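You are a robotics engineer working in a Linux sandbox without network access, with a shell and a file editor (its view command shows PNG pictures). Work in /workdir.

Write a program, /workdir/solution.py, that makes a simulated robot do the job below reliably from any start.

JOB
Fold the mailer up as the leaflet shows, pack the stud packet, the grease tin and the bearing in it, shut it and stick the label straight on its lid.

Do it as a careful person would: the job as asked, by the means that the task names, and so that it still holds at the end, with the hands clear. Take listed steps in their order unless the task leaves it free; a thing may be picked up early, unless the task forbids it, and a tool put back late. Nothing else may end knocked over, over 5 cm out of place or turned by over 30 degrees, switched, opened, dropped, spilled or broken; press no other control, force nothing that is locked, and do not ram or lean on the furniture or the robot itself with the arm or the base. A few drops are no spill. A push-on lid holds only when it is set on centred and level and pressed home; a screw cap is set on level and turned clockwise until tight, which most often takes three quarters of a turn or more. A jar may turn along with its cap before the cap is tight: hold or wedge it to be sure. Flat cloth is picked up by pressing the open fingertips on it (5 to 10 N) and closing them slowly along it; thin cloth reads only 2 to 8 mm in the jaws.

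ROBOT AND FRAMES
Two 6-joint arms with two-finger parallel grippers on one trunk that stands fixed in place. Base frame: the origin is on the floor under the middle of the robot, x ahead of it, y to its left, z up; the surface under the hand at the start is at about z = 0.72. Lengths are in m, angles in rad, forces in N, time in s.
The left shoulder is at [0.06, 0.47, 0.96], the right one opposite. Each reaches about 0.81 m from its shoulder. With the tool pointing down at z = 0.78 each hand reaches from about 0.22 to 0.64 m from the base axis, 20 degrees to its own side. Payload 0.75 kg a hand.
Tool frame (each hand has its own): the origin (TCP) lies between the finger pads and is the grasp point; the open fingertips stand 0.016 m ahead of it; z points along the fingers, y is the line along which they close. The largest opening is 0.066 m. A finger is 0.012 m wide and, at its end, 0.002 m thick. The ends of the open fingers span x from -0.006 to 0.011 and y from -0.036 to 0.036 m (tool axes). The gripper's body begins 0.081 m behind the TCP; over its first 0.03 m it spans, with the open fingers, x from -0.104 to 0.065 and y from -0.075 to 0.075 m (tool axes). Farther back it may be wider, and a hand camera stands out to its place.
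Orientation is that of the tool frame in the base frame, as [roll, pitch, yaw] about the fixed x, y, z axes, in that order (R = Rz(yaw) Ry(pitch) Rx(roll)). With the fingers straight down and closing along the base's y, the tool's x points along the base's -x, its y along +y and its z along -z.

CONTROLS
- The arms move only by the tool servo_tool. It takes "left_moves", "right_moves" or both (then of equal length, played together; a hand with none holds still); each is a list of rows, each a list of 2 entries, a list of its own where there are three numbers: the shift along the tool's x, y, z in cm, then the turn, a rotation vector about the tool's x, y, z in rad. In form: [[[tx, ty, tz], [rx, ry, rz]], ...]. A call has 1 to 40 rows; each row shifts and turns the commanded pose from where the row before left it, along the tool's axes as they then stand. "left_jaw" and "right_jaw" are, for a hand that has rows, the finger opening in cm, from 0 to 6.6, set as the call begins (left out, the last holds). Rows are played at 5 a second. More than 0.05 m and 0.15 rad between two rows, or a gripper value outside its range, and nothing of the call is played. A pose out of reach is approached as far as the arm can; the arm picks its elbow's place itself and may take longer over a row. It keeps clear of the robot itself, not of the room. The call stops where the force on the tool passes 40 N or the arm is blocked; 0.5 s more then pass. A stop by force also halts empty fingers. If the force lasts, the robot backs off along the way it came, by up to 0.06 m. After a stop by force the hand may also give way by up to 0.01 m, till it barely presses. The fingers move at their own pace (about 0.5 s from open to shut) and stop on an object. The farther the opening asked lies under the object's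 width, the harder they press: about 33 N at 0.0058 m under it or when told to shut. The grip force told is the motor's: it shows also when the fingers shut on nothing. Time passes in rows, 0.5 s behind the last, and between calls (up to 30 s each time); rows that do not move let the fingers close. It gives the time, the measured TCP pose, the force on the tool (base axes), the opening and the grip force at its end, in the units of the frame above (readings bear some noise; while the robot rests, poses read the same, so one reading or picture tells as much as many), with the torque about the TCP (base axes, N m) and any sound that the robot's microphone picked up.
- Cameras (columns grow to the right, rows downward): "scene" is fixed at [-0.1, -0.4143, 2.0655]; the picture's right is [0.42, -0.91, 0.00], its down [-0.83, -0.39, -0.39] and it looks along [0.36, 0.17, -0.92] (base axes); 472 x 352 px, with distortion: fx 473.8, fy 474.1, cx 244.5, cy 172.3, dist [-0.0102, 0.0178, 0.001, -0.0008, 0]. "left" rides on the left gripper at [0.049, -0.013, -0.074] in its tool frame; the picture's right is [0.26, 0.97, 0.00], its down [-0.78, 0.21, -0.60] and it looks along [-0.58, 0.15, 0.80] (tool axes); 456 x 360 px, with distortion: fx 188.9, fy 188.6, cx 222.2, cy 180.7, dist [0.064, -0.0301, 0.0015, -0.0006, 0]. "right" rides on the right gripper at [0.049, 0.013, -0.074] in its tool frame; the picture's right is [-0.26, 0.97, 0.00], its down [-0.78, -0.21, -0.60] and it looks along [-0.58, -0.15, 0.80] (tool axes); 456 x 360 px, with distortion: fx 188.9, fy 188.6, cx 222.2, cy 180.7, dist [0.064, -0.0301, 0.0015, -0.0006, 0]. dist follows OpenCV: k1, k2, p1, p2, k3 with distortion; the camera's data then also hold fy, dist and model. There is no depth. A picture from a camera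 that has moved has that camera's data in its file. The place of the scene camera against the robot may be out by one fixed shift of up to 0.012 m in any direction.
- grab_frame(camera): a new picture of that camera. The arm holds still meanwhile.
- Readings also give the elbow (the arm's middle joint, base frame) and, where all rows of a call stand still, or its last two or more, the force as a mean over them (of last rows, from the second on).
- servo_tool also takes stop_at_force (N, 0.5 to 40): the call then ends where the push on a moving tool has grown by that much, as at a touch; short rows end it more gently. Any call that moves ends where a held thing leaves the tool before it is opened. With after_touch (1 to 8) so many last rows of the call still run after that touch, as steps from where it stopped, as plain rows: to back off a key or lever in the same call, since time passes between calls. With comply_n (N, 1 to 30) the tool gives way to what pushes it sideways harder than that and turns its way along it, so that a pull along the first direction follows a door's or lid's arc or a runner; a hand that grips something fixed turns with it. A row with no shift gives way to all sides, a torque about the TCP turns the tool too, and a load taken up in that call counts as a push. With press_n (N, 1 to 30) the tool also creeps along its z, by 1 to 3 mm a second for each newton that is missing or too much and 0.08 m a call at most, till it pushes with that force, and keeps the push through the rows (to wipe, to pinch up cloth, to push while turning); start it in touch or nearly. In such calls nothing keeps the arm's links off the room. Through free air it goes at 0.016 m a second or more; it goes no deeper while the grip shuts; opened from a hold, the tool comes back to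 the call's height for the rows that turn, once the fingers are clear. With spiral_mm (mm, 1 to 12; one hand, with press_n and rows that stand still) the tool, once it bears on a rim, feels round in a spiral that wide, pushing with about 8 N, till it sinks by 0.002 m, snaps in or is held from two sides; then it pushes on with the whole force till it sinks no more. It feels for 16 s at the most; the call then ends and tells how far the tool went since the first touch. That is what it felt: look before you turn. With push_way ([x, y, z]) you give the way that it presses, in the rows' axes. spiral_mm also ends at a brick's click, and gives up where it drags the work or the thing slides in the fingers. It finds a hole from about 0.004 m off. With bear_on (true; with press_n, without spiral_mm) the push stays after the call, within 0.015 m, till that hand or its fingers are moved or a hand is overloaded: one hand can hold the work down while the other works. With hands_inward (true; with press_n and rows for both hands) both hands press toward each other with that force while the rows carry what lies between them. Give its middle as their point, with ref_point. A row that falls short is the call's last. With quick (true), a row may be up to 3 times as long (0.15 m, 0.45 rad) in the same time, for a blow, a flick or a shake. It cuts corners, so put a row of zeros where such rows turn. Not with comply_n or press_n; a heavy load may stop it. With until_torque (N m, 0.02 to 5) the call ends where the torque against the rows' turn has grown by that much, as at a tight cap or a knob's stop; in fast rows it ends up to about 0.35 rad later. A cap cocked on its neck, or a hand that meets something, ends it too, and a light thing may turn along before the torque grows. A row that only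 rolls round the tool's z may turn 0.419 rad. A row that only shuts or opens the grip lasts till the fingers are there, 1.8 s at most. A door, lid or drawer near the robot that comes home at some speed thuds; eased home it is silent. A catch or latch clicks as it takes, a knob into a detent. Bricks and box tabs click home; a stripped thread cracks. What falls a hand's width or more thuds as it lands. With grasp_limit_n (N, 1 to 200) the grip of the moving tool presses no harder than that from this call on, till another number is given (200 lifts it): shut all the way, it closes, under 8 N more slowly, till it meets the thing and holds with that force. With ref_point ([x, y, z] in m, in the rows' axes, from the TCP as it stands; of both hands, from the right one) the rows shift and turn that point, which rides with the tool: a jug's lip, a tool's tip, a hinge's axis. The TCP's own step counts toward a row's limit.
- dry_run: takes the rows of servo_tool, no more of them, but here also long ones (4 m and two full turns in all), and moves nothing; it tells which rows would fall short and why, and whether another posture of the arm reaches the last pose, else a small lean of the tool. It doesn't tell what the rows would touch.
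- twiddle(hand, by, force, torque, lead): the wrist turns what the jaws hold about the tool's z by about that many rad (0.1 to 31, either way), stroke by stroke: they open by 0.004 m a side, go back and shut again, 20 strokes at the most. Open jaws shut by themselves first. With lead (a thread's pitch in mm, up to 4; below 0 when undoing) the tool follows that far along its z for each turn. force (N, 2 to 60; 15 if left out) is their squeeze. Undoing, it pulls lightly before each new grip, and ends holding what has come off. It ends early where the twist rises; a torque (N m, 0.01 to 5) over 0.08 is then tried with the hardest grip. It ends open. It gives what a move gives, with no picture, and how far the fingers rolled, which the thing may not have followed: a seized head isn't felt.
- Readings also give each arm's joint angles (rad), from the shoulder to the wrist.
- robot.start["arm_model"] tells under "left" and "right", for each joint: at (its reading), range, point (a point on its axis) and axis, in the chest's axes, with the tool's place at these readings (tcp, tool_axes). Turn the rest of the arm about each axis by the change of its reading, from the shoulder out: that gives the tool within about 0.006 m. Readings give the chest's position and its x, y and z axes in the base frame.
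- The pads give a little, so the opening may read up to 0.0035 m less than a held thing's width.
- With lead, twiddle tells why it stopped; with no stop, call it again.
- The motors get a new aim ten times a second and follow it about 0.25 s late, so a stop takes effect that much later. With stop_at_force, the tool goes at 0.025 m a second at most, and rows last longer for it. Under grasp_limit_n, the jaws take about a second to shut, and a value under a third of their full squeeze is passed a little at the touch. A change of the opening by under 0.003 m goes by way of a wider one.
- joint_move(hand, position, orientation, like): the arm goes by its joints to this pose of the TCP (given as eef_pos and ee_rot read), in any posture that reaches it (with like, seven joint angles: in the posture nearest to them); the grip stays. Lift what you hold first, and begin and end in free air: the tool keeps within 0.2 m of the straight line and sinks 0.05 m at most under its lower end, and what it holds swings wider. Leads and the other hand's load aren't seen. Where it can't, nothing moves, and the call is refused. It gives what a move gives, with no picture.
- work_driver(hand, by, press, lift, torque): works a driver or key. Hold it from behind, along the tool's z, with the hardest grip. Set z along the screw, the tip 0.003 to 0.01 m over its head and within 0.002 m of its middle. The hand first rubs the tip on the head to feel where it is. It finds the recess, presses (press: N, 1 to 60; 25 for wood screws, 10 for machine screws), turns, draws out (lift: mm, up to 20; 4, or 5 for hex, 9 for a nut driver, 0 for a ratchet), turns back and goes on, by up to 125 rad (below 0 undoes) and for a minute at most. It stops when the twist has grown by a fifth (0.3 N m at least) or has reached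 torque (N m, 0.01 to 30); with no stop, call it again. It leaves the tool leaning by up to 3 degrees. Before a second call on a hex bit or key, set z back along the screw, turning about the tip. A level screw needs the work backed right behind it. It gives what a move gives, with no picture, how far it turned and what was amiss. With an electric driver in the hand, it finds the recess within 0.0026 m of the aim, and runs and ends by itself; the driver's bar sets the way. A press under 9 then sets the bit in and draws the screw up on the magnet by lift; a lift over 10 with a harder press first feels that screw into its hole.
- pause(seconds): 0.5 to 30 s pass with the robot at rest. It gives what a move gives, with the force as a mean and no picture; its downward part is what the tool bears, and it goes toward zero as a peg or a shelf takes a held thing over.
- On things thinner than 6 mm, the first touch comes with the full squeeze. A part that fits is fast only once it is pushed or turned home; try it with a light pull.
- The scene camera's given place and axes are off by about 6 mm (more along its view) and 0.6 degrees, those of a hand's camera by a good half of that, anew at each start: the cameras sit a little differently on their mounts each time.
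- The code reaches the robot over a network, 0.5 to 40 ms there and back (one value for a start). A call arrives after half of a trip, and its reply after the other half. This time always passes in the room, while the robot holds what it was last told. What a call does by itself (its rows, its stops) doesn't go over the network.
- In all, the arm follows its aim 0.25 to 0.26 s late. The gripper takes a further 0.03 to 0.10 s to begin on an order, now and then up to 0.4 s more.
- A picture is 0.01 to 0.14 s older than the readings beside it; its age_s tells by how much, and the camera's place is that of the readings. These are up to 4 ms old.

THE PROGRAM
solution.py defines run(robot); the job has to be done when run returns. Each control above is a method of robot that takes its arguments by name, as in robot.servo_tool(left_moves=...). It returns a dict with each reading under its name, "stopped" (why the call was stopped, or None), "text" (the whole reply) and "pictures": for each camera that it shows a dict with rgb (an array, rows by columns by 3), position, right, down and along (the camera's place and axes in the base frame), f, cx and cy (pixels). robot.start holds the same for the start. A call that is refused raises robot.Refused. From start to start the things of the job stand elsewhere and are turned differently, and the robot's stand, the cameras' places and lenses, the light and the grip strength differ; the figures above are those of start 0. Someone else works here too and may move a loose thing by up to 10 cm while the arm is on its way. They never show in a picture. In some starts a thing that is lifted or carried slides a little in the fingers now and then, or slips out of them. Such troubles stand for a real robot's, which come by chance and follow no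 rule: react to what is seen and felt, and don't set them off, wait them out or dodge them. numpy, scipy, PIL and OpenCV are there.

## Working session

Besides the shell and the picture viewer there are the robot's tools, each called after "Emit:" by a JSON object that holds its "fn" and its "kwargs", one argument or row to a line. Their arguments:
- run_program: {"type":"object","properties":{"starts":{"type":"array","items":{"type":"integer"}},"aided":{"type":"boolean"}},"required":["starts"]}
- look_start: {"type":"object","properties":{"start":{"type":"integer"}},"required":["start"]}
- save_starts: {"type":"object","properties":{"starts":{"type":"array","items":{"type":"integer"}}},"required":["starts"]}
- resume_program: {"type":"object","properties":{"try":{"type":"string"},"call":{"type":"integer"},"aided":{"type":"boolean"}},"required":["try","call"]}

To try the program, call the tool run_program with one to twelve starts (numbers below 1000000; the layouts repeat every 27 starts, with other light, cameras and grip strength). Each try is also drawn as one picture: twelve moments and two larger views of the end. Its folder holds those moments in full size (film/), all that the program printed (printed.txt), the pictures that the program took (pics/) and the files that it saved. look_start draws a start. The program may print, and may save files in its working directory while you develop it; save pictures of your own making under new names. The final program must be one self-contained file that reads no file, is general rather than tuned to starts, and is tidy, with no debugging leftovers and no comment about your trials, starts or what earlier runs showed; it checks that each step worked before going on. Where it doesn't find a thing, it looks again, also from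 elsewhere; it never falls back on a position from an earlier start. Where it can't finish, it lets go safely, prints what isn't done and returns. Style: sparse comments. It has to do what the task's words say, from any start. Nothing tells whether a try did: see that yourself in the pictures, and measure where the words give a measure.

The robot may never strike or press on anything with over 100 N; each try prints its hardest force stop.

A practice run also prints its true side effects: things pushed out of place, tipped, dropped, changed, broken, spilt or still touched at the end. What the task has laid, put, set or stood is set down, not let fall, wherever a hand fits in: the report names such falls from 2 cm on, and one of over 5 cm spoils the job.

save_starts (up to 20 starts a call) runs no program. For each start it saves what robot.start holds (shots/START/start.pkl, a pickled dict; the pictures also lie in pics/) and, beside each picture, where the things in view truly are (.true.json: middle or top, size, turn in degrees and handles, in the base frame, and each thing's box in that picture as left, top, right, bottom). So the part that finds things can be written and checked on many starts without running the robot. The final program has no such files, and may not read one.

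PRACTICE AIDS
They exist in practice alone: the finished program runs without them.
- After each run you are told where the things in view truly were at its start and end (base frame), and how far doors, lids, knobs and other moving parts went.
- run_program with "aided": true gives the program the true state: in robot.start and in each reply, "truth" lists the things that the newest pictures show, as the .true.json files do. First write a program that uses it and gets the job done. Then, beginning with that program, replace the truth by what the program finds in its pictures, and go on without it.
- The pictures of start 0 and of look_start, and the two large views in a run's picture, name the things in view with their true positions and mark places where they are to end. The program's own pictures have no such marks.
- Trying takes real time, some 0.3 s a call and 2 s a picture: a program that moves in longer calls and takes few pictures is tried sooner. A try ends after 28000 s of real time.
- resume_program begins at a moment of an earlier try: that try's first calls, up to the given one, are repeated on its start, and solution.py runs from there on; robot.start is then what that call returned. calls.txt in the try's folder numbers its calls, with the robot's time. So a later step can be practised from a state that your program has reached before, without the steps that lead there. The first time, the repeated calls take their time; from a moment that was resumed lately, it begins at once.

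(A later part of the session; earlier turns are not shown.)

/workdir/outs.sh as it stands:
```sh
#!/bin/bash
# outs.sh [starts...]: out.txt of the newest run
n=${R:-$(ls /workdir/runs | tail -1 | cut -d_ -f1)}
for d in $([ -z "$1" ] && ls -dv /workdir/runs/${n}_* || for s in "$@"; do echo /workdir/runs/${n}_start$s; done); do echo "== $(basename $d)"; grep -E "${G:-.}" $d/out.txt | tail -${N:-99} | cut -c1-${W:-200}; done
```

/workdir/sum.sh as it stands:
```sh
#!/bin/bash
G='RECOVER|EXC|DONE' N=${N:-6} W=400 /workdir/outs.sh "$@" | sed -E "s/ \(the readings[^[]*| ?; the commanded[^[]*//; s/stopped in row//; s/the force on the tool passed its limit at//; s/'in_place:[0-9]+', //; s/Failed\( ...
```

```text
truly, at the start (base frame, m): mailer middle [0.312, -0.095, 0.721], turned -87.0 degrees; stud packet middle [0.451, 0.245, 0.728], turned -46.0 degrees; mailer inside top [0.316, -0.095, 0.723], turned -87.0 degrees; grease tin middle [0.33, 0.248, 0.728], turned 109.0 degrees; bearing middle [0.421, 0.145, 0.728], turned 69.0 degrees; label middle [0.326, -0.479, 0.795], turned -84.0 degrees; mailer right back ear middle [0.398, -0.199, 0.721], turned to 0.0 degrees (shut 90.0, open 0.0); mailer back wall middle [0.394, -0.091, 0.721], turned to -0.0 degrees (shut 90.0, open 0.0); mailer right outer wall middle [0.318, -0.214, 0.721], turned to -0.0 degrees (shut 90.0, open 0.0); mailer right lid wing middle [0.479, -0.187, 0.721], turned to 0.0 degrees (shut 90.0, open 0.0); mailer lid middle [0.475, -0.087, 0.721], turned to -0.0 degrees (shut 90.0, open 0.0); mailer right wall top middle [0.32, -0.248, 0.721], turned to -0.0 degrees (shut 90.0, open 0.0); mailer right inner wall middle [0.321, -0.281, 0.721], turned to -0.0 degrees (shut 90.0, open 0.0);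 mailer right front ear middle [0.237, -0.207, 0.721], turned to -0.0 degrees (shut 90.0, open 0.0); mailer left back ear middle [0.387, 0.016, 0.721], turned to 0.0 degrees (shut 90.0, open 0.0); mailer front wall middle [0.231, -0.099, 0.721], turned to 0.0 degrees (shut 90.0, open 0.0)
truly, at the end (base frame, m): label middle [0.326, -0.479, 0.795], turned -84.0 degrees; mailer right wall top middle [0.392, -0.048, 0.783], turned to 89.2 degrees (shut 90.0, open 0.0); mailer left wall top middle [0.398, 0.123, 0.783], turned to 88.2 degrees (shut 90.0, open 0.0); mailer right lid wing middle [0.39, -0.038, 0.766], turned to 93.2 degrees (shut 90.0, open 0.0); mailer left lid wing middle [0.396, 0.113, 0.766], turned to 94.9 degrees (shut 90.0, open 0.0); mailer left outer wall middle [0.399, 0.126, 0.752], turned to 89.5 degrees (shut 90.0, open 0.0); mailer right outer wall middle [0.392, -0.051, 0.752], turned to 89.5 degrees (shut 90.0, open 0.0); mailer lid middle [0.396, 0.037, 0.788], turned to 82.2 degrees (shut 90.0, open 0.0); mailer tuck flap middle [0.346, 0.039, 0.767], turned to 96.1 degrees (shut 90.0, open 0.0); mailer back wall middle [0.446, 0.036, 0.752], turned to 91.3 degrees (shut 90.0, open 0.0); mailer front wall middle [0.342, 0.039, 0.752], turned to 87.5 degrees (shut 90.0, open 0.0); spacer bush middle [0.358, 0.5, 0.731], turned -90.0 degrees; label feeder middle [0.371, -0.474, 0.757], turned -84.0 degrees; punch plate middle [0.258, 0.51, 0.746], turned -90.0 degrees; spacer bush middle [0.358, 0.57, 0.731], turned -90.0 degrees; leaflet middle [0.571, -0.499, 0.863], turned -90.0 degrees
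truly, parts that move: mailer right back ear turns from 90 (shut) to 0 (open) degrees: 0 at the start, -4.7 to 156 on the way, 89.5 at the end; mailer back wall turns from 90 (shut) to 0 (open) degrees: -0 at the start, -0 to 91.3 on the way, 91.3 at the end; mailer right outer wall turns from 90 (shut) to 0 (open) degrees: -0 at the start, -3.6 to 90.4 on the way, 89.5 at the end; mailer right lid wing turns from 90 (shut) to 0 (open) degrees: 0 at the start, -3.1 to 172 on the way, 93.2 at the end; mailer lid turns from 90 (shut) to 0 (open) degrees: -0 at the start, -2.8 to 83 on the way, 82.2 at the end; mailer right wall top turns from 90 (shut) to 0 (open) degrees: -0 at the start, -0.6 to 98 on the way, 89.2 at the end; mailer right inner wall turns from 90 (shut) to 0 (open) degrees: -0 at the start, -0 to 107.1 on the way, 90.5 at the end; mailer right front ear turns from 90 (shut) to 0 (open) degrees: -0 at the start, -11.9 to 172 on the way, 89.4 at the end

start 38: the program ran to its end; ended at 1254 s after 716 calls; force stops 0; side effects: none; picture: runs/090_start38/film.png
truly, at the start (base frame, m): mailer middle [0.298, -0.155, 0.721], turned -79.0 degrees; stud packet middle [0.469, 0.091, 0.728], turned -17.0 degrees; mailer inside top [0.302, -0.154, 0.723], turned -79.0 degrees; grease tin middle [0.242, 0.089, 0.728], turned 3.0 degrees; bearing middle [0.426, 0.19, 0.728], turned -135.0 degrees; label middle [0.31, -0.472, 0.795], turned -117.0 degrees; mailer right back ear middle [0.397, -0.245, 0.721], turned to 0.0 degrees (shut 90.0, open 0.0); mailer right outer wall middle [0.32, -0.272, 0.721], turned to -0.0 degrees (shut 90.0, open 0.0); mailer right wall top middle [0.326, -0.305, 0.721], turned to -0.0 degrees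 (shut 90.0, open 0.0); mailer right inner wall middle [0.332, -0.337, 0.721], turned to -0.0 degrees (shut 90.0, open 0.0); mailer right lid wing middle [0.476, -0.222, 0.721], turned to 0.0 degrees (shut 90.0, open 0.0); mailer back wall middle [0.379, -0.139, 0.721], turned to -0.0 degrees (shut 90.0, open 0.0); mailer right front ear middle [0.239, -0.275, 0.721], turned to -0.0 degrees (shut 90.0, open 0.0); mailer lid middle [0.457, -0.124, 0.721], turned to -0.0 degrees (shut 90.0, open 0.0); mailer left inner wall middle [0.263, 0.028, 0.721], turned to -0.0 degrees (shut 90.0, open 0.0); mailer left wall top middle [0.269, -0.004, 0.721], turned to -0.0 degrees (shut 90.0, open 0.0)
truly, at the end (base frame, m): label middle [0.349, 0.054, 0.782], turned -90.0 degrees; mailer right wall top middle [0.347, -0.01, 0.782], turned to 94.7 degrees (shut 90.0, open 0.0); mailer left wall top middle [0.345, 0.161, 0.783], turned to 88.4 degrees (shut 90.0, open 0.0); mailer right outer wall middle [0.347, -0.013, 0.752], turned to 89.6 degrees (shut 90.0, open 0.0); mailer left outer wall middle [0.345, 0.164, 0.752], turned to 89.5 degrees (shut 90.0, open 0.0); mailer right lid wing middle [0.348, 0.0, 0.758], turned to 93.4 degrees (shut 90.0, open 0.0); mailer right inner wall middle [0.347, -0.006, 0.752], turned to 84.6 degrees (shut 90.0, open 0.0); mailer left inner wall middle [0.345, 0.157, 0.753], turned to 90.9 degrees (shut 90.0, open 0.0); mailer left lid wing middle [0.346, 0.151, 0.758], turned to 94.7 degrees (shut 90.0, open 0.0); mailer lid middle [0.346, 0.075, 0.78], turned to 91.4 degrees (shut 90.0, open 0.0); mailer back wall middle [0.397, 0.076, 0.752], turned to 91.2 degrees (shut 90.0, open 0.0); mailer front wall middle [0.293, 0.075,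 0.752], turned to 88.4 degrees (shut 90.0, open 0.0); spacer bush middle [0.358, 0.5, 0.731], turned -90.0 degrees; punch plate middle [0.258, 0.51, 0.746], turned -90.0 degrees; spacer bush middle [0.358, 0.57, 0.731], turned -90.0 degrees; label feeder middle [0.351, -0.492, 0.757], turned -118.0 degrees
truly, parts that move: mailer right back ear turns from 90 (shut) to 0 (open) degrees: 0 at the start, -4.4 to 159.3 on the way, 89.5 at the end; mailer right outer wall turns from 90 (shut) to 0 (open) degrees: -0 at the start, -1.8 to 90.5 on the way, 89.6 at the end; mailer right wall top turns from 90 (shut) to 0 (open) degrees: -0 at the start, -0.9 to 98.1 on the way, 94.7 at the end; mailer right inner wall turns from 90 (shut) to 0 (open) degrees: -0 at the start, -0 to 109.9 on the way, 84.6 at the end; mailer right lid wing turns from 90 (shut) to 0 (open) degrees: 0 at the start, -8.4 to 172 on the way, 93.4 at the end; mailer back wall turns from 90 (shut) to 0 (open) degrees: -0 at the start, -0 to 91.3 on the way, 91.2 at the end; mailer right front ear turns from 90 (shut) to 0 (open) degrees: -0 at the start, -10.7 to 172 on the way, 89.5 at the end; mailer lid turns from 90 (shut) to 0 (open) degrees: -0 at the start, -2.9 to 91.4 on the way, 91.4 at the end

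start 39: the program ran to its end; ended at 1259 s after 713 calls; force stops 0; side effects: none; picture: runs/090_start39/film.png
truly, at the start (base frame, m): mailer middle [0.308, -0.155, 0.721], turned -78.0 degrees; stud packet middle [0.469, 0.206, 0.728], turned -116.0 degrees; mailer inside top [0.312, -0.154, 0.723], turned -78.0 degrees; grease tin middle [0.351, 0.119, 0.728], turned -58.0 degrees; bearing middle [0.431, 0.095, 0.728], turned 130.0 degrees; label middle [0.362, -0.467, 0.795], turned -79.0 degrees; mailer left inner wall middle [0.27, 0.027, 0.721], turned to -0.0 degrees (shut 90.0, open 0.0); mailer left back ear middle [0.365, -0.033, 0.721], turned to 0.0 degrees (shut 90.0, open 0.0); mailer left wall top middle [0.277, -0.006, 0.721], turned to -0.0 degrees (shut 90.0, open 0.0); mailer left outer wall middle [0.284, -0.039, 0.721], turned to -0.0 degrees (shut 90.0, open 0.0); mailer left lid wing middle [0.447, -0.025, 0.721], turned to 0.0 degrees (shut 90.0, open 0.0); mailer right back ear middle [0.409, -0.244, 0.721], turned to 0.0 degrees (shut 90.0, open 0.0); mailer right outer wall middle [0.333, -0.272, 0.721], turned to -0.0 degrees (shut 90.0, open 0.0); mailer back wall middle [0.389, -0.138, 0.721], turned to -0.0 degrees (shut 90.0, open 0.0); mailer right wall top middle [0.34, -0.305, 0.721], turned to -0.0 degrees (shut 90.0, open 0.0); mailer right lid wing middle [0.488, -0.219, 0.721], turned to 0.0 degrees (shut 90.0, open 0.0)
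truly, at the end (base frame, m): label middle [0.346, 0.032, 0.782], turned -90.0 degrees; mailer left wall top middle [0.345, 0.139, 0.782], turned to 91.2 degrees (shut 90.0, open 0.0); mailer right wall top middle [0.347, -0.032, 0.783], turned to 86.8 degrees (shut 90.0, open 0.0); mailer left outer wall middle [0.345, 0.142, 0.752], turned to 89.5 degrees (shut 90.0, open 0.0); mailer right outer wall middle [0.347, -0.035, 0.752], turned to 89.5 degrees (shut 90.0, open 0.0); mailer right inner wall middle [0.347, -0.028, 0.753], turned to 92.5 degrees (shut 90.0, open 0.0); mailer left lid wing middle [0.348, 0.128, 0.758], turned to 94.7 degrees (shut 90.0, open 0.0); mailer left inner wall middle [0.345, 0.135, 0.753], turned to 88.2 degrees (shut 90.0, open 0.0); mailer right lid wing middle [0.349, -0.022, 0.758], turned to 94.8 degrees (shut 90.0, open 0.0); mailer lid middle [0.347, 0.053, 0.78], turned to 92.8 degrees (shut 90.0, open 0.0); mailer back wall middle [0.397, 0.054, 0.752], turned to 89.9 degrees (shut 90.0, open 0.0); mailer front wall middle [0.294, 0.053, 0.752], turned to 90.6 degrees (shut 90.0, open 0.0); spacer bush middle [0.358, 0.5, 0.731], turned -90.0 degrees; punch plate middle [0.258, 0.51, 0.746], turned -90.0 degrees; label feeder middle [0.406, -0.458, 0.757], turned -80.0 degrees; spacer bush middle [0.358, 0.57, 0.731], turned -90.0 degrees
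truly, parts that move: mailer left inner wall turns from 90 (shut) to 0 (open) degrees: -0 at the start, -0.1 to 109.2 on the way, 88.2 at the end; mailer left back ear turns from 90 (shut) to 0 (open) degrees: 0 at the start, -4.9 to 164.5 on the way, 89.4 at the end; mailer left wall top turns from 90 (shut) to 0 (open) degrees: -0 at the start, -0.9 to 97.7 on the way, 91.2 at the end; mailer left outer wall turns from 90 (shut) to 0 (open) degrees: -0 at the start, -0.1 to 90.6 on the way, 89.5 at the end; mailer left lid wing turns from 90 (shut) to 0 (open) degrees: 0 at the start, -13.2 to 172 on the way, 94.7 at the end; mailer right back ear turns from 90 (shut) to 0 (open) degrees: 0 at the start, -4.9 to 151.8 on the way, 89.4 at the end; mailer right outer wall turns from 90 (shut) to 0 (open) degrees: -0 at the start, -4 to 90.4 on the way, 89.5 at the end; mailer back wall turns from 90 (shut) to 0 (open) degrees: -0 at the start, -0 to 91.3 on the way, 89.9 at the end

start 40: the program ran to its end; ended at 1226 s after 673 calls; force stops 0; side effects: none; picture: runs/090_start40/film.png
truly, at the start (base frame, m): mailer middle [0.292, -0.054, 0.721], turned -95.0 degrees; stud packet middle [0.295, 0.303, 0.728], turned 55.0 degrees; mailer inside top [0.296, -0.054, 0.723], turned -95.0 degrees; grease tin middle [0.346, 0.212, 0.728], turned 116.0 degrees; bearing middle [0.482, 0.184, 0.728], turned 22.0 degrees; label middle [0.421, -0.383, 0.795], turned -94.0 degrees; mailer right back ear middle [0.362, -0.168, 0.721], turned to 0.0 degrees (shut 90.0, open 0.0); mailer right lid wing middle [0.445, -0.167, 0.721], turned to 0.0 degrees (shut 90.0, open 0.0); mailer back wall middle [0.373, -0.061, 0.721], turned to -0.0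 degrees (shut 90.0, open 0.0); mailer lid middle [0.453, -0.068, 0.721], turned to -0.0 degrees (shut 90.0, open 0.0); mailer right outer wall middle [0.281, -0.172, 0.721], turned to -0.0 degrees (shut 90.0, open 0.0); mailer tuck flap middle [0.53, -0.075, 0.721], turned to -0.0 degrees (shut 90.0, open 0.0); mailer right wall top middle [0.278, -0.206, 0.721], turned to -0.0 degrees (shut 90.0, open 0.0); mailer left lid wing middle [0.462, 0.031, 0.721], turned to 0.0 degrees (shut 90.0, open 0.0); mailer right inner wall middle [0.275, -0.239, 0.721], turned to -0.0 degrees (shut 90.0, open 0.0); mailer left back ear middle [0.381, 0.046, 0.721], turned to 0.0 degrees (shut 90.0, open 0.0)
truly, at the end (base frame, m): mailer middle [0.351, 0.049, 0.721], turned -83.0 degrees; label middle [0.353, 0.028, 0.782], turned -83.0 degrees; mailer right wall top middle [0.36, -0.036, 0.783], turned to 87.3 degrees (shut 90.0, open 0.0); mailer left wall top middle [0.341, 0.133, 0.783], turned to 88.5 degrees (shut 90.0, open 0.0); mailer right outer wall middle [0.361, -0.039, 0.752], turned to 89.6 degrees (shut 90.0, open 0.0); mailer left outer wall middle [0.34, 0.137, 0.752], turned to 89.5 degrees (shut 90.0, open 0.0); mailer right inner wall middle [0.36, -0.032, 0.753], turned to 92.1 degrees (shut 90.0, open 0.0); mailer right lid wing middle [0.361, -0.026, 0.758], turned to 93.6 degrees (shut 90.0, open 0.0); mailer left inner wall middle [0.341, 0.129, 0.753], turned to 90.8 degrees (shut 90.0, open 0.0); mailer left lid wing middle [0.343, 0.123, 0.758], turned to 94.8 degrees (shut 90.0, open 0.0); mailer lid middle [0.351, 0.049, 0.78], turned to 91.5 degrees (shut 90.0, open 0.0); mailer front wall middle [0.299, 0.043, 0.752], turned to 89.1 degrees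 (shut 90.0, open 0.0); mailer back wall middle [0.401, 0.054, 0.752], turned to 91.2 degrees (shut 90.0, open 0.0); label feeder middle [0.466, -0.385, 0.757], turned -94.0 degrees; spacer bush middle [0.358, 0.55, 0.731], turned -90.0 degrees; punch plate middle [0.258, 0.56, 0.746], turned -90.0 degrees
truly, parts that move: mailer right back ear turns from 90 (shut) to 0 (open) degrees: 0 at the start, -5.1 to 161 on the way, 89.5 at the end; mailer right lid wing turns from 90 (shut) to 0 (open) degrees: 0 at the start, -4.7 to 172 on the way, 93.6 at the end; mailer back wall turns from 90 (shut) to 0 (open) degrees: -0 at the start, -0.1 to 91.3 on the way, 91.2 at the end; mailer lid turns from 90 (shut) to 0 (open) degrees: -0 at the start, -3.2 to 91.5 on the way, 91.5 at the end; mailer right outer wall turns from 90 (shut) to 0 (open) degrees: -0 at the start, -3.3 to 90.5 on the way, 89.6 at the end; mailer tuck flap turns from 90 (shut) to 0 (open) degrees: -0 at the start, -0 to 123.4 on the way, 88.1 at the end; mailer right wall top turns from 90 (shut) to 0 (open) degrees: -0 at the start, -0.5 to 97.2 on the way, 87.3 at the end; mailer left lid wing turns from 90 (shut) to 0 (open) degrees: 0 at the start, -17.1 to 172 on the way, 94.8 at the end

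start 42: the program ran to its end; ended at 1248 s after 686 calls; force stops 0; side effects: none; picture: runs/090_start42/film.png
truly, at the start (base frame, m): mailer middle [0.261, -0.162, 0.721], turned -85.0 degrees; stud packet middle [0.302, 0.108, 0.728], turned -105.0 degrees; mailer inside top [0.265, -0.162, 0.723], turned -85.0 degrees; grease tin middle [0.415, 0.085, 0.728], turned 38.0 degrees; bearing middle [0.312, 0.191, 0.728], turned 74.0 degrees; label middle [0.295, -0.486, 0.795], turned -88.0 degrees; leaflet middle [0.566, -0.496, 0.863], turned -92.0 degrees; label feeder middle [0.34, -0.484, 0.757], turned -88.0 degrees; mailer right lid wing middle [0.432, -0.246, 0.721], turned to 0.0 degrees (shut 90.0, open 0.0); mailer right back ear middle [0.351, -0.262, 0.721], turned to 0.0 degrees (shut 90.0, open 0.0); mailer right inner wall middle [0.278, -0.347, 0.721], turned to -0.0 degrees (shut 90.0, open 0.0); mailer right wall top middle [0.275, -0.315, 0.721], turned to -0.0 degrees (shut 90.0, open 0.0); mailer right outer wall middle [0.272, -0.281, 0.721], turned to -0.0 degrees (shut 90.0, open 0.0); mailer lid middle [0.423, -0.147, 0.721], turned to -0.0 degrees (shut 90.0, open 0.0); mailer tuck flap middle [0.499, -0.14, 0.721], turned to -0.0 degrees (shut 90.0, open 0.0); mailer left inner wall middle [0.244, 0.023, 0.721], turned to -0.0 degrees (shut 90.0, open 0.0)
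truly, at the end (base frame, m): label middle [0.348, 0.024, 0.782], turned -88.0 degrees; mailer left wall top middle [0.343, 0.129, 0.782], turned to 90.7 degrees (shut 90.0, open 0.0); mailer right wall top middle [0.35, -0.041, 0.783], turned to 89.9 degrees (shut 90.0, open 0.0); mailer left outer wall middle [0.343, 0.133, 0.752], turned to 89.5 degrees (shut 90.0, open 0.0); mailer left inner wall middle [0.343, 0.125, 0.753], turned to 88.7 degrees (shut 90.0, open 0.0); mailer left lid wing middle [0.345, 0.119, 0.758], turned to 94.9 degrees (shut 90.0, open 0.0); mailer right outer wall middle [0.35, -0.044, 0.752], turned to 89.5 degrees (shut 90.0, open 0.0); mailer right inner wall middle [0.349, -0.037, 0.753], turned to 89.5 degrees (shut 90.0, open 0.0); mailer right lid wing middle [0.351, -0.032, 0.758], turned to 93.1 degrees (shut 90.0, open 0.0); mailer lid middle [0.347, 0.044, 0.78], turned to 91.5 degrees (shut 90.0, open 0.0); mailer tuck flap middle [0.298, 0.042, 0.751], turned to 88.0 degrees (shut 90.0, open 0.0); mailer back wall middle [0.397, 0.046, 0.752], turned to 91.1 degrees (shut 90.0, open 0.0); mailer front wall middle [0.294, 0.042, 0.752], turned to 87.4 degrees (shut 90.0, open 0.0); spacer bush middle [0.308, 0.45, 0.731], turned -90.0 degrees; punch plate middle [0.208, 0.46, 0.746], turned -90.0 degrees; spacer bush middle [0.308, 0.52, 0.731], turned -90.0 degrees
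truly, parts that move: mailer right lid wing turns from 90 (shut) to 0 (open) degrees: 0 at the start, -4.9 to 172 on the way, 93.1 at the end; mailer right back ear turns from 90 (shut) to 0 (open) degrees: 0 at the start, -4.4 to 160.8 on the way, 89.5 at the end; mailer right inner wall turns from 90 (shut) to 0 (open) degrees: -0 at the start, -0 to 106.9 on the way, 89.5 at the end; mailer right wall top turns from 90 (shut) to 0 (open) degrees: -0 at the start, -0.9 to 98.1 on the way, 89.9 at the end; mailer right outer wall turns from 90 (shut) to 0 (open) degrees: -0 at the start, -1.4 to 90.4 on the way, 89.5 at the end; mailer lid turns from 90 (shut) to 0 (open) degrees: -0 at the start, -2.8 to 91.5 on the way, 91.5 at the end; mailer tuck flap turns from 90 (shut) to 0 (open) degrees: -0 at the start, -0 to 122.7 on the way, 88 at the end; mailer left inner wall turns from 90 (shut) to 0 (open) degrees: -0 at the start, -0 to 109.7 on the way, 88.7 at the end

start 46: the program ran to its end; ended at 1221 s after 678 calls; force stops 0; side effects: none; picture: runs/090_start46/film.png
truly, at the start (base frame, m): mailer middle [0.261, -0.099, 0.721], turned -85.0 degrees; stud packet middle [0.309, 0.208, 0.728], turned 60.0 degrees; mailer inside top [0.265, -0.099, 0.723], turned -85.0 degrees; grease tin middle [0.416, 0.288, 0.728], turned 113.0 degrees; bearing middle [0.429, 0.097, 0.728], turned 108.0 degrees; label middle [0.381, -0.372, 0.795], turned -126.0 degrees; mailer right back ear middle [0.35, -0.2, 0.721], turned to 0.0 degrees (shut 90.0, open 0.0); mailer right lid wing middle [0.431, -0.186, 0.721], turned to 0.0 degrees (shut 90.0, open 0.0); mailer back wall middle [0.343, -0.093, 0.721], turned to -0.0 degrees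 (shut 90.0, open 0.0); mailer lid middle [0.423, -0.086, 0.721], turned to -0.0 degrees (shut 90.0, open 0.0); mailer right outer wall middle [0.27, -0.218, 0.721], turned to -0.0 degrees (shut 90.0, open 0.0); mailer right wall top middle [0.273, -0.252, 0.721], turned to -0.0 degrees (shut 90.0, open 0.0); mailer tuck flap middle [0.499, -0.08, 0.721], turned to -0.0 degrees (shut 90.0, open 0.0); mailer right inner wall middle [0.276, -0.284, 0.721], turned to -0.0 degrees (shut 90.0, open 0.0); mailer left lid wing middle [0.415, 0.012, 0.721], turned to 0.0 degrees (shut 90.0, open 0.0); mailer left back ear middle [0.333, 0.014, 0.721], turned to 0.0 degrees (shut 90.0, open 0.0)
truly, at the end (base frame, m): label middle [0.35, 0.028, 0.782], turned -90.0 degrees; mailer left wall top middle [0.346, 0.134, 0.783], turned to 88.9 degrees (shut 90.0, open 0.0); mailer right wall top middle [0.35, -0.037, 0.782], turned to 94.5 degrees (shut 90.0, open 0.0); mailer right outer wall middle [0.35, -0.04, 0.752], turned to 89.6 degrees (shut 90.0, open 0.0); mailer left outer wall middle [0.346, 0.137, 0.752], turned to 89.5 degrees (shut 90.0, open 0.0); mailer right lid wing middle [0.351, -0.027, 0.758], turned to 93.3 degrees (shut 90.0, open 0.0); mailer left lid wing middle [0.348, 0.124, 0.758], turned to 93.5 degrees (shut 90.0, open 0.0); mailer right inner wall middle [0.35, -0.033, 0.752], turned to 84.8 degrees (shut 90.0, open 0.0); mailer left inner wall middle [0.346, 0.13, 0.753], turned to 90.4 degrees (shut 90.0, open 0.0); mailer lid middle [0.348, 0.049, 0.78], turned to 91.4 degrees (shut 90.0, open 0.0); mailer back wall middle [0.399, 0.05, 0.752], turned to 91.2 degrees (shut 90.0, open 0.0); mailer front wall middle [0.296, 0.047, 0.752],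 turned to 89.0 degrees (shut 90.0, open 0.0); label feeder middle [0.418, -0.398, 0.757], turned -127.0 degrees; spacer bush middle [0.358, 0.5, 0.731], turned -90.0 degrees; punch plate middle [0.258, 0.51, 0.746], turned -90.0 degrees; spacer bush middle [0.358, 0.57, 0.731], turned -90.0 degrees
truly, parts that move: mailer right back ear turns from 90 (shut) to 0 (open) degrees: 0 at the start, -4.2 to 161 on the way, 89.5 at the end; mailer right lid wing turns from 90 (shut) to 0 (open) degrees: 0 at the start, -8.3 to 172 on the way, 93.3 at the end; mailer back wall turns from 90 (shut) to 0 (open) degrees: -0 at the start, -0.1 to 91.3 on the way, 91.2 at the end; mailer lid turns from 90 (shut) to 0 (open) degrees: -0 at the start, -2.8 to 91.4 on the way, 91.4 at the end; mailer right outer wall turns from 90 (shut) to 0 (open) degrees: -0 at the start, -3.8 to 90.6 on the way, 89.6 at the end; mailer right wall top turns from 90 (shut) to 0 (open) degrees: -0 at the start, -0.4 to 98.3 on the way, 94.5 at the end; mailer tuck flap turns from 90 (shut) to 0 (open) degrees: -0 at the start, -0 to 123.1 on the way, 88.2 at the end; mailer right inner wall turns from 90 (shut) to 0 (open) degrees: -0 at the start, -0 to 106.5 on the way, 84.8 at the end

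start 47: the program ran to its end; ended at 1234 s after 689 calls; force stops 0; side effects: none; picture: runs/090_start47/film.png
truly, at the start (base frame, m): mailer middle [0.312, -0.093, 0.721], turned -106.0 degrees; stud packet middle [0.539, 0.233, 0.728], turned 145.0 degrees; mailer inside top [0.315, -0.094, 0.723], turned -106.0 degrees; grease tin middle [0.222, 0.139, 0.728], turned 31.0 degrees; bearing middle [0.398, 0.243, 0.728], turned -99.0 degrees; label middle [0.38, -0.383, 0.795], turned -105.0 degrees; mailer left inner wall middle [0.363, 0.085, 0.721], turned to -0.0 degrees (shut 90.0, open 0.0); mailer left wall top middle [0.354, 0.054, 0.721], turned to -0.0 degrees (shut 90.0, open 0.0); mailer left outer wall middle [0.344, 0.021, 0.721], turned to -0.0 degrees (shut 90.0, open 0.0); mailer back wall middle [0.391, -0.116, 0.721], turned to -0.0 degrees (shut 90.0, open 0.0); mailer left front ear middle [0.264, 0.032, 0.721], turned to -0.0 degrees (shut 90.0, open 0.0); mailer right outer wall middle [0.279, -0.208, 0.721], turned to -0.0 degrees (shut 90.0, open 0.0); mailer right back ear middle [0.36, -0.219, 0.721], turned to 0.0 degrees (shut 90.0, open 0.0); mailer right wall top middle [0.27, -0.24, 0.721], turned to -0.0 degrees (shut 90.0, open 0.0); mailer front wall middle [0.233, -0.071, 0.721], turned to 0.0 degrees (shut 90.0, open 0.0); mailer right front ear middle [0.205, -0.175, 0.721], turned to -0.0 degrees (shut 90.0, open 0.0)
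truly, at the end (base frame, m): label middle [0.354, 0.033, 0.782], turned -86.0 degrees; mailer left wall top middle [0.342, 0.141, 0.783], turned to 89.7 degrees (shut 90.0, open 0.0); mailer right wall top middle [0.356, -0.029, 0.783], turned to 87.5 degrees (shut 90.0, open 0.0); mailer left outer wall middle [0.341, 0.144, 0.752], turned to 89.5 degrees (shut 90.0, open 0.0); mailer right outer wall middle [0.356, -0.032, 0.752], turned to 89.5 degrees (shut 90.0, open 0.0); mailer left lid wing middle [0.344, 0.131, 0.758], turned to 93.7 degrees (shut 90.0, open 0.0); mailer left inner wall middle [0.342, 0.137, 0.753], turned to 89.7 degrees (shut 90.0, open 0.0); mailer right inner wall middle [0.356, -0.025, 0.753], turned to 91.8 degrees (shut 90.0, open 0.0); mailer right lid wing middle [0.356, -0.019, 0.758], turned to 94.8 degrees (shut 90.0, open 0.0); mailer lid middle [0.349, 0.056, 0.78], turned to 91.4 degrees (shut 90.0, open 0.0); mailer back wall middle [0.399, 0.06, 0.752], turned to 91.3 degrees (shut 90.0, open 0.0); mailer front wall middle [0.297, 0.051, 0.752], turned to 88.6 degrees (shut 90.0, open 0.0); label feeder middle [0.424, -0.395, 0.757], turned -106.0 degrees; spacer bush middle [0.358, 0.5, 0.731], turned -90.0 degrees; punch plate middle [0.258, 0.51, 0.746], turned -90.0 degrees; staking punch middle [0.443, 0.528, 0.757], turned -90.0 degrees
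truly, parts that move: mailer left inner wall turns from 90 (shut) to 0 (open) degrees: -0 at the start, -0 to 110.8 on the way, 89.7 at the end; mailer left wall top turns from 90 (shut) to 0 (open) degrees: -0 at the start, -0.4 to 95.1 on the way, 89.7 at the end; mailer left outer wall turns from 90 (shut) to 0 (open) degrees: -0 at the start, -0.5 to 90.8 on the way, 89.5 at the end; mailer back wall turns from 90 (shut) to 0 (open) degrees: -0 at the start, -0.1 to 91.3 on the way, 91.3 at the end; mailer left front ear turns from 90 (shut) to 0 (open) degrees: -0 at the start, -12.1 to 172 on the way, 89.4 at the end; mailer right outer wall turns from 90 (shut) to 0 (open) degrees: -0 at the start, -3.5 to 90.4 on the way, 89.5 at the end; mailer right back ear turns from 90 (shut) to 0 (open) degrees: 0 at the start, -4.3 to 159.2 on the way, 89.5 at the end; mailer right wall top turns from 90 (shut) to 0 (open) degrees: -0 at the start, -1.2 to 93.2 on the way, 87.5 at the end

start 50: the program ran to its end; ended at 1220 s after 671 calls; force stops 0; side effects: none; picture: runs/090_start50/film.png
truly, at the start (base frame, m): mailer middle [0.274, -0.126, 0.721], turned -106.0 degrees; stud packet middle [0.275, 0.254, 0.728], turned 13.0 degrees; mailer inside top [0.278, -0.128, 0.723], turned -106.0 degrees; grease tin middle [0.466, 0.143, 0.728], turned -34.0 degrees; bearing middle [0.38, 0.15, 0.728], turned -147.0 degrees; label middle [0.339, -0.402, 0.795], turned -120.0 degrees; mailer left inner wall middle [0.327, 0.052, 0.721], turned to -0.0 degrees (shut 90.0, open 0.0); mailer left wall top middle [0.318, 0.02, 0.721], turned to -0.0 degrees (shut 90.0, open 0.0); mailer right back ear middle [0.321, -0.252, 0.721],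 turned to 0.0 degrees (shut 90.0, open 0.0); mailer back wall middle [0.353, -0.15, 0.721], turned to -0.0 degrees (shut 90.0, open 0.0); mailer right lid wing middle [0.402, -0.268, 0.721], turned to 0.0 degrees (shut 90.0, open 0.0); mailer lid middle [0.43, -0.172, 0.721], turned to -0.0 degrees (shut 90.0, open 0.0); mailer left outer wall middle [0.308, -0.012, 0.721], turned to -0.0 degrees (shut 90.0, open 0.0); mailer right outer wall middle [0.241, -0.241, 0.721], turned to -0.0 degrees (shut 90.0, open 0.0); mailer left front ear middle [0.228, -0.001, 0.721], turned to -0.0 degrees (shut 90.0, open 0.0); mailer right wall top middle [0.231, -0.273, 0.721], turned to -0.0 degrees (shut 90.0, open 0.0)
truly, at the end (base frame, m): label middle [0.348, 0.027, 0.782], turned -88.0 degrees; mailer left wall top middle [0.343, 0.135, 0.782], turned to 91.4 degrees (shut 90.0, open 0.0); mailer right wall top middle [0.351, -0.035, 0.782], turned to 92.3 degrees (shut 90.0, open 0.0); mailer left outer wall middle [0.343, 0.138, 0.752], turned to 89.5 degrees (shut 90.0, open 0.0); mailer right outer wall middle [0.351, -0.039, 0.752], turned to 89.6 degrees (shut 90.0, open 0.0); mailer left lid wing middle [0.345, 0.126, 0.758], turned to 93.7 degrees (shut 90.0, open 0.0); mailer left inner wall middle [0.344, 0.131, 0.753], turned to 88.0 degrees (shut 90.0, open 0.0); mailer right lid wing middle [0.352, -0.026, 0.758], turned to 93.3 degrees (shut 90.0, open 0.0); mailer right inner wall middle [0.351, -0.031, 0.753], turned to 87.0 degrees (shut 90.0, open 0.0); mailer lid middle [0.347, 0.05, 0.78], turned to 91.4 degrees (shut 90.0, open 0.0); mailer back wall middle [0.398, 0.052, 0.752], turned to 91.2 degrees (shut 90.0, open 0.0); mailer front wall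 middle [0.295, 0.048, 0.752], turned to 88.0 degrees (shut 90.0, open 0.0); label feeder middle [0.378, -0.424, 0.757], turned -121.0 degrees; spacer bush middle [0.308, 0.5, 0.731], turned -90.0 degrees; punch plate middle [0.208, 0.51, 0.746], turned -90.0 degrees; spacer bush middle [0.308, 0.57, 0.731], turned -90.0 degrees
truly, parts that move: mailer left inner wall turns from 90 (shut) to 0 (open) degrees: -0 at the start, -0 to 106.6 on the way, 88 at the end; mailer left wall top turns from 90 (shut) to 0 (open) degrees: -0 at the start, -1.2 to 95 on the way, 91.4 at the end; mailer right back ear turns from 90 (shut) to 0 (open) degrees: 0 at the start, -3.4 to 153.8 on the way, 89.5 at the end; mailer back wall turns from 90 (shut) to 0 (open) degrees: -0 at the start, -0 to 91.3 on the way, 91.2 at the end; mailer right lid wing turns from 90 (shut) to 0 (open) degrees: 0 at the start, -7.4 to 172 on the way, 93.3 at the end; mailer lid turns from 90 (shut) to 0 (open) degrees: -0 at the start, -2.9 to 91.5 on the way, 91.4 at the end; mailer left outer wall turns from 90 (shut) to 0 (open) degrees: -0 at the start, -0.4 to 90.5 on the way, 89.5 at the end; mailer right outer wall turns from 90 (shut) to 0 (open) degrees: -0 at the start, -6.4 to 90.5 on the way, 89.6 at the end

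start 52: the program ran to its end; ended at 1266 s after 711 calls; force stops 0; side effects: none; picture: runs/090_start52/film.png
truly, at the start (base frame, m): mailer middle [0.341, -0.088, 0.721], turned -121.0 degrees; stud packet middle [0.311, 0.148, 0.728], turned -71.0 degrees; mailer inside top [0.344, -0.09, 0.723], turned -121.0 degrees; grease tin middle [0.562, 0.012, 0.728], turned 122.0 degrees; bearing middle [0.427, 0.239, 0.728], turned -169.0 degrees; label middle [0.389, -0.446, 0.795], turned -71.0 degrees; mailer left inner wall middle [0.437, 0.071, 0.721], turned to -0.0 degrees (shut 90.0, open 0.0); mailer left wall top middle [0.42, 0.043, 0.721], turned to -0.0 degrees (shut 90.0, open 0.0); mailer left front ear middle [0.327, 0.046, 0.721], turned to -0.0 degrees (shut 90.0, open 0.0); mailer left outer wall middle [0.402, 0.014, 0.721], turned to -0.0 degrees (shut 90.0, open 0.0); mailer left back ear middle [0.465, -0.038, 0.721], turned to 0.0 degrees (shut 90.0, open 0.0); mailer front wall middle [0.271, -0.046, 0.721], turned to 0.0 degrees (shut 90.0, open 0.0); mailer right back ear middle [0.354, -0.222, 0.721], turned to 0.0 degrees (shut 90.0, open 0.0); mailer right outer wall middle [0.279, -0.19, 0.721], turned to -0.0 degrees (shut 90.0, open 0.0); mailer right lid wing middle [0.428, -0.257, 0.721], turned to 0.0 degrees (shut 90.0, open 0.0); mailer right wall top middle [0.262, -0.219, 0.721], turned to -0.0 degrees (shut 90.0, open 0.0)
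truly, at the end (base frame, m): label middle [0.349, 0.028, 0.782], turned -86.0 degrees; mailer right wall top middle [0.355, -0.037, 0.782], turned to 94.7 degrees (shut 90.0, open 0.0); mailer left wall top middle [0.341, 0.133, 0.783], turned to 90.2 degrees (shut 90.0, open 0.0); mailer right outer wall middle [0.355, -0.04, 0.752], turned to 89.6 degrees (shut 90.0, open 0.0); mailer left outer wall middle [0.34, 0.136, 0.752], turned to 89.5 degrees (shut 90.0, open 0.0); mailer right lid wing middle [0.356, -0.027, 0.758], turned to 94.6 degrees (shut 90.0, open 0.0); mailer right inner wall middle [0.354, -0.033, 0.752], turned to 84.6 degrees (shut 90.0, open 0.0); mailer left lid wing middle [0.344, 0.124, 0.758], turned to 93.3 degrees (shut 90.0, open 0.0); mailer left inner wall middle [0.341, 0.129, 0.753], turned to 89.1 degrees (shut 90.0, open 0.0); mailer lid middle [0.349, 0.048, 0.78], turned to 92.2 degrees (shut 90.0, open 0.0); mailer front wall middle [0.296, 0.044, 0.752], turned to 89.7 degrees (shut 90.0, open 0.0); mailer back wall middle [0.399, 0.052, 0.752], turned to 90.5 degrees (shut 90.0, open 0.0); spacer bush middle [0.358, 0.5, 0.731], turned -90.0 degrees; label feeder middle [0.431, -0.431, 0.757], turned -71.0 degrees; punch plate middle [0.258, 0.51, 0.746], turned -90.0 degrees; spacer bush middle [0.358, 0.57, 0.731], turned -90.0 degrees
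truly, parts that move: mailer left inner wall turns from 90 (shut) to 0 (open) degrees: -0 at the start, -0 to 109.6 on the way, 89.1 at the end; mailer left wall top turns from 90 (shut) to 0 (open) degrees: -0 at the start, -0.9 to 95.3 on the way, 90.2 at the end; mailer left front ear turns from 90 (shut) to 0 (open) degrees: -0 at the start, -6.5 to 172 on the way, 89.4 at the end; mailer left outer wall turns from 90 (shut) to 0 (open) degrees: -0 at the start, -0.1 to 90.5 on the way, 89.5 at the end; mailer left back ear turns from 90 (shut) to 0 (open) degrees: 0 at the start, -4 to 164.5 on the way, 89.5 at the end; mailer front wall turns from 90 (shut) to 0 (open) degrees: 0 at the start, 0 to 138 on the way, 89.7 at the end; mailer right back ear turns from 90 (shut) to 0 (open) degrees: 0 at the start, -4 to 159.8 on the way, 89.5 at the end; mailer right outer wall turns from 90 (shut) to 0 (open) degrees: -0 at the start, -5.7 to 90.4 on the way, 89.6 at the end
```

```bash
cd /workdir; ./sum.sh; grep "packed" runs/090_*/out.txt | grep "bearing\|False" | cut -c10-130
```

```text
090_start29 DONE 
090_start31 DONE 
090_start37 EXC the lid doesn't stay shut") [('run', 5), ('shut', 490), ('achieve', 183)] 
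090_start38 
   R#589  1 (left hand): the held thing left the tool['lower_lid:458', 'settle:330'] DONE 
090_start39 
   R#587  1 (left hand): the held thing left the tool['lower_lid:458', 'settle:330'] DONE 
090_start40 DONE 
090_start42 DONE 
090_start43 DONE 
090_start46 DONE 
090_start47 DONE 
090_start50 DONE 
090_start52 
   R#587  1 (left hand): the held thing left the tool['lower_lid:458', 'settle:330'] DONE 
start29/out.txt:  packed grease tin False st(-28 0 11 90) gr(33 19 11 132) be(-284 199 8 234)
start29/out.txt:  packed bearing True st(-30 1 11 90) gr(25 28 11 129) be(22 -21 11 200)
start31/out.txt:  packed bearing True st(-32 -4 11 269) gr(23 26 11 -60) be(22 -21 11 58)
start37/out.txt:  packed bearing True st(-33 -14 11 -90) gr(27 29 11 172) be(23 -21 11 130)
start38/out.txt:  packed bearing True st(-30 -1 11 88) gr(27 29 11 83) be(22 -17 11 124)
start39/out.txt:  packed bearing True st(-32 -2 11 88) gr(31 21 11 -20) be(18 -22 11 187)
start40/out.txt:  packed bearing True st(-32 -4 11 87) gr(30 28 11 178) be(19 -20 11 -73)
start42/out.txt:  packed bearing True st(-27 0 11 85) gr(30 28 11 -68) be(23 -19 11 129)
start43/out.txt:  packed bearing True st(-30 -1 11 90) gr(24 28 11 93) be(21 -21 11 266)
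start46/out.txt:  packed bearing True st(-29 -1 11 86) gr(28 28 11 -42) be(22 -18 11 155)
start47/out.txt:  packed bearing True st(-30 -2 11 87) gr(29 29 11 -47) be(19 -21 11 -56)
start50/out.txt:  packed bearing True st(-31 -2 11 274) gr(30 28 11 224) be(21 -23 11 129)
start52/out.txt:  packed bearing True st(-27 -4 11 85) gr(26 28 11 -86) be(25 -17 11 93)
```

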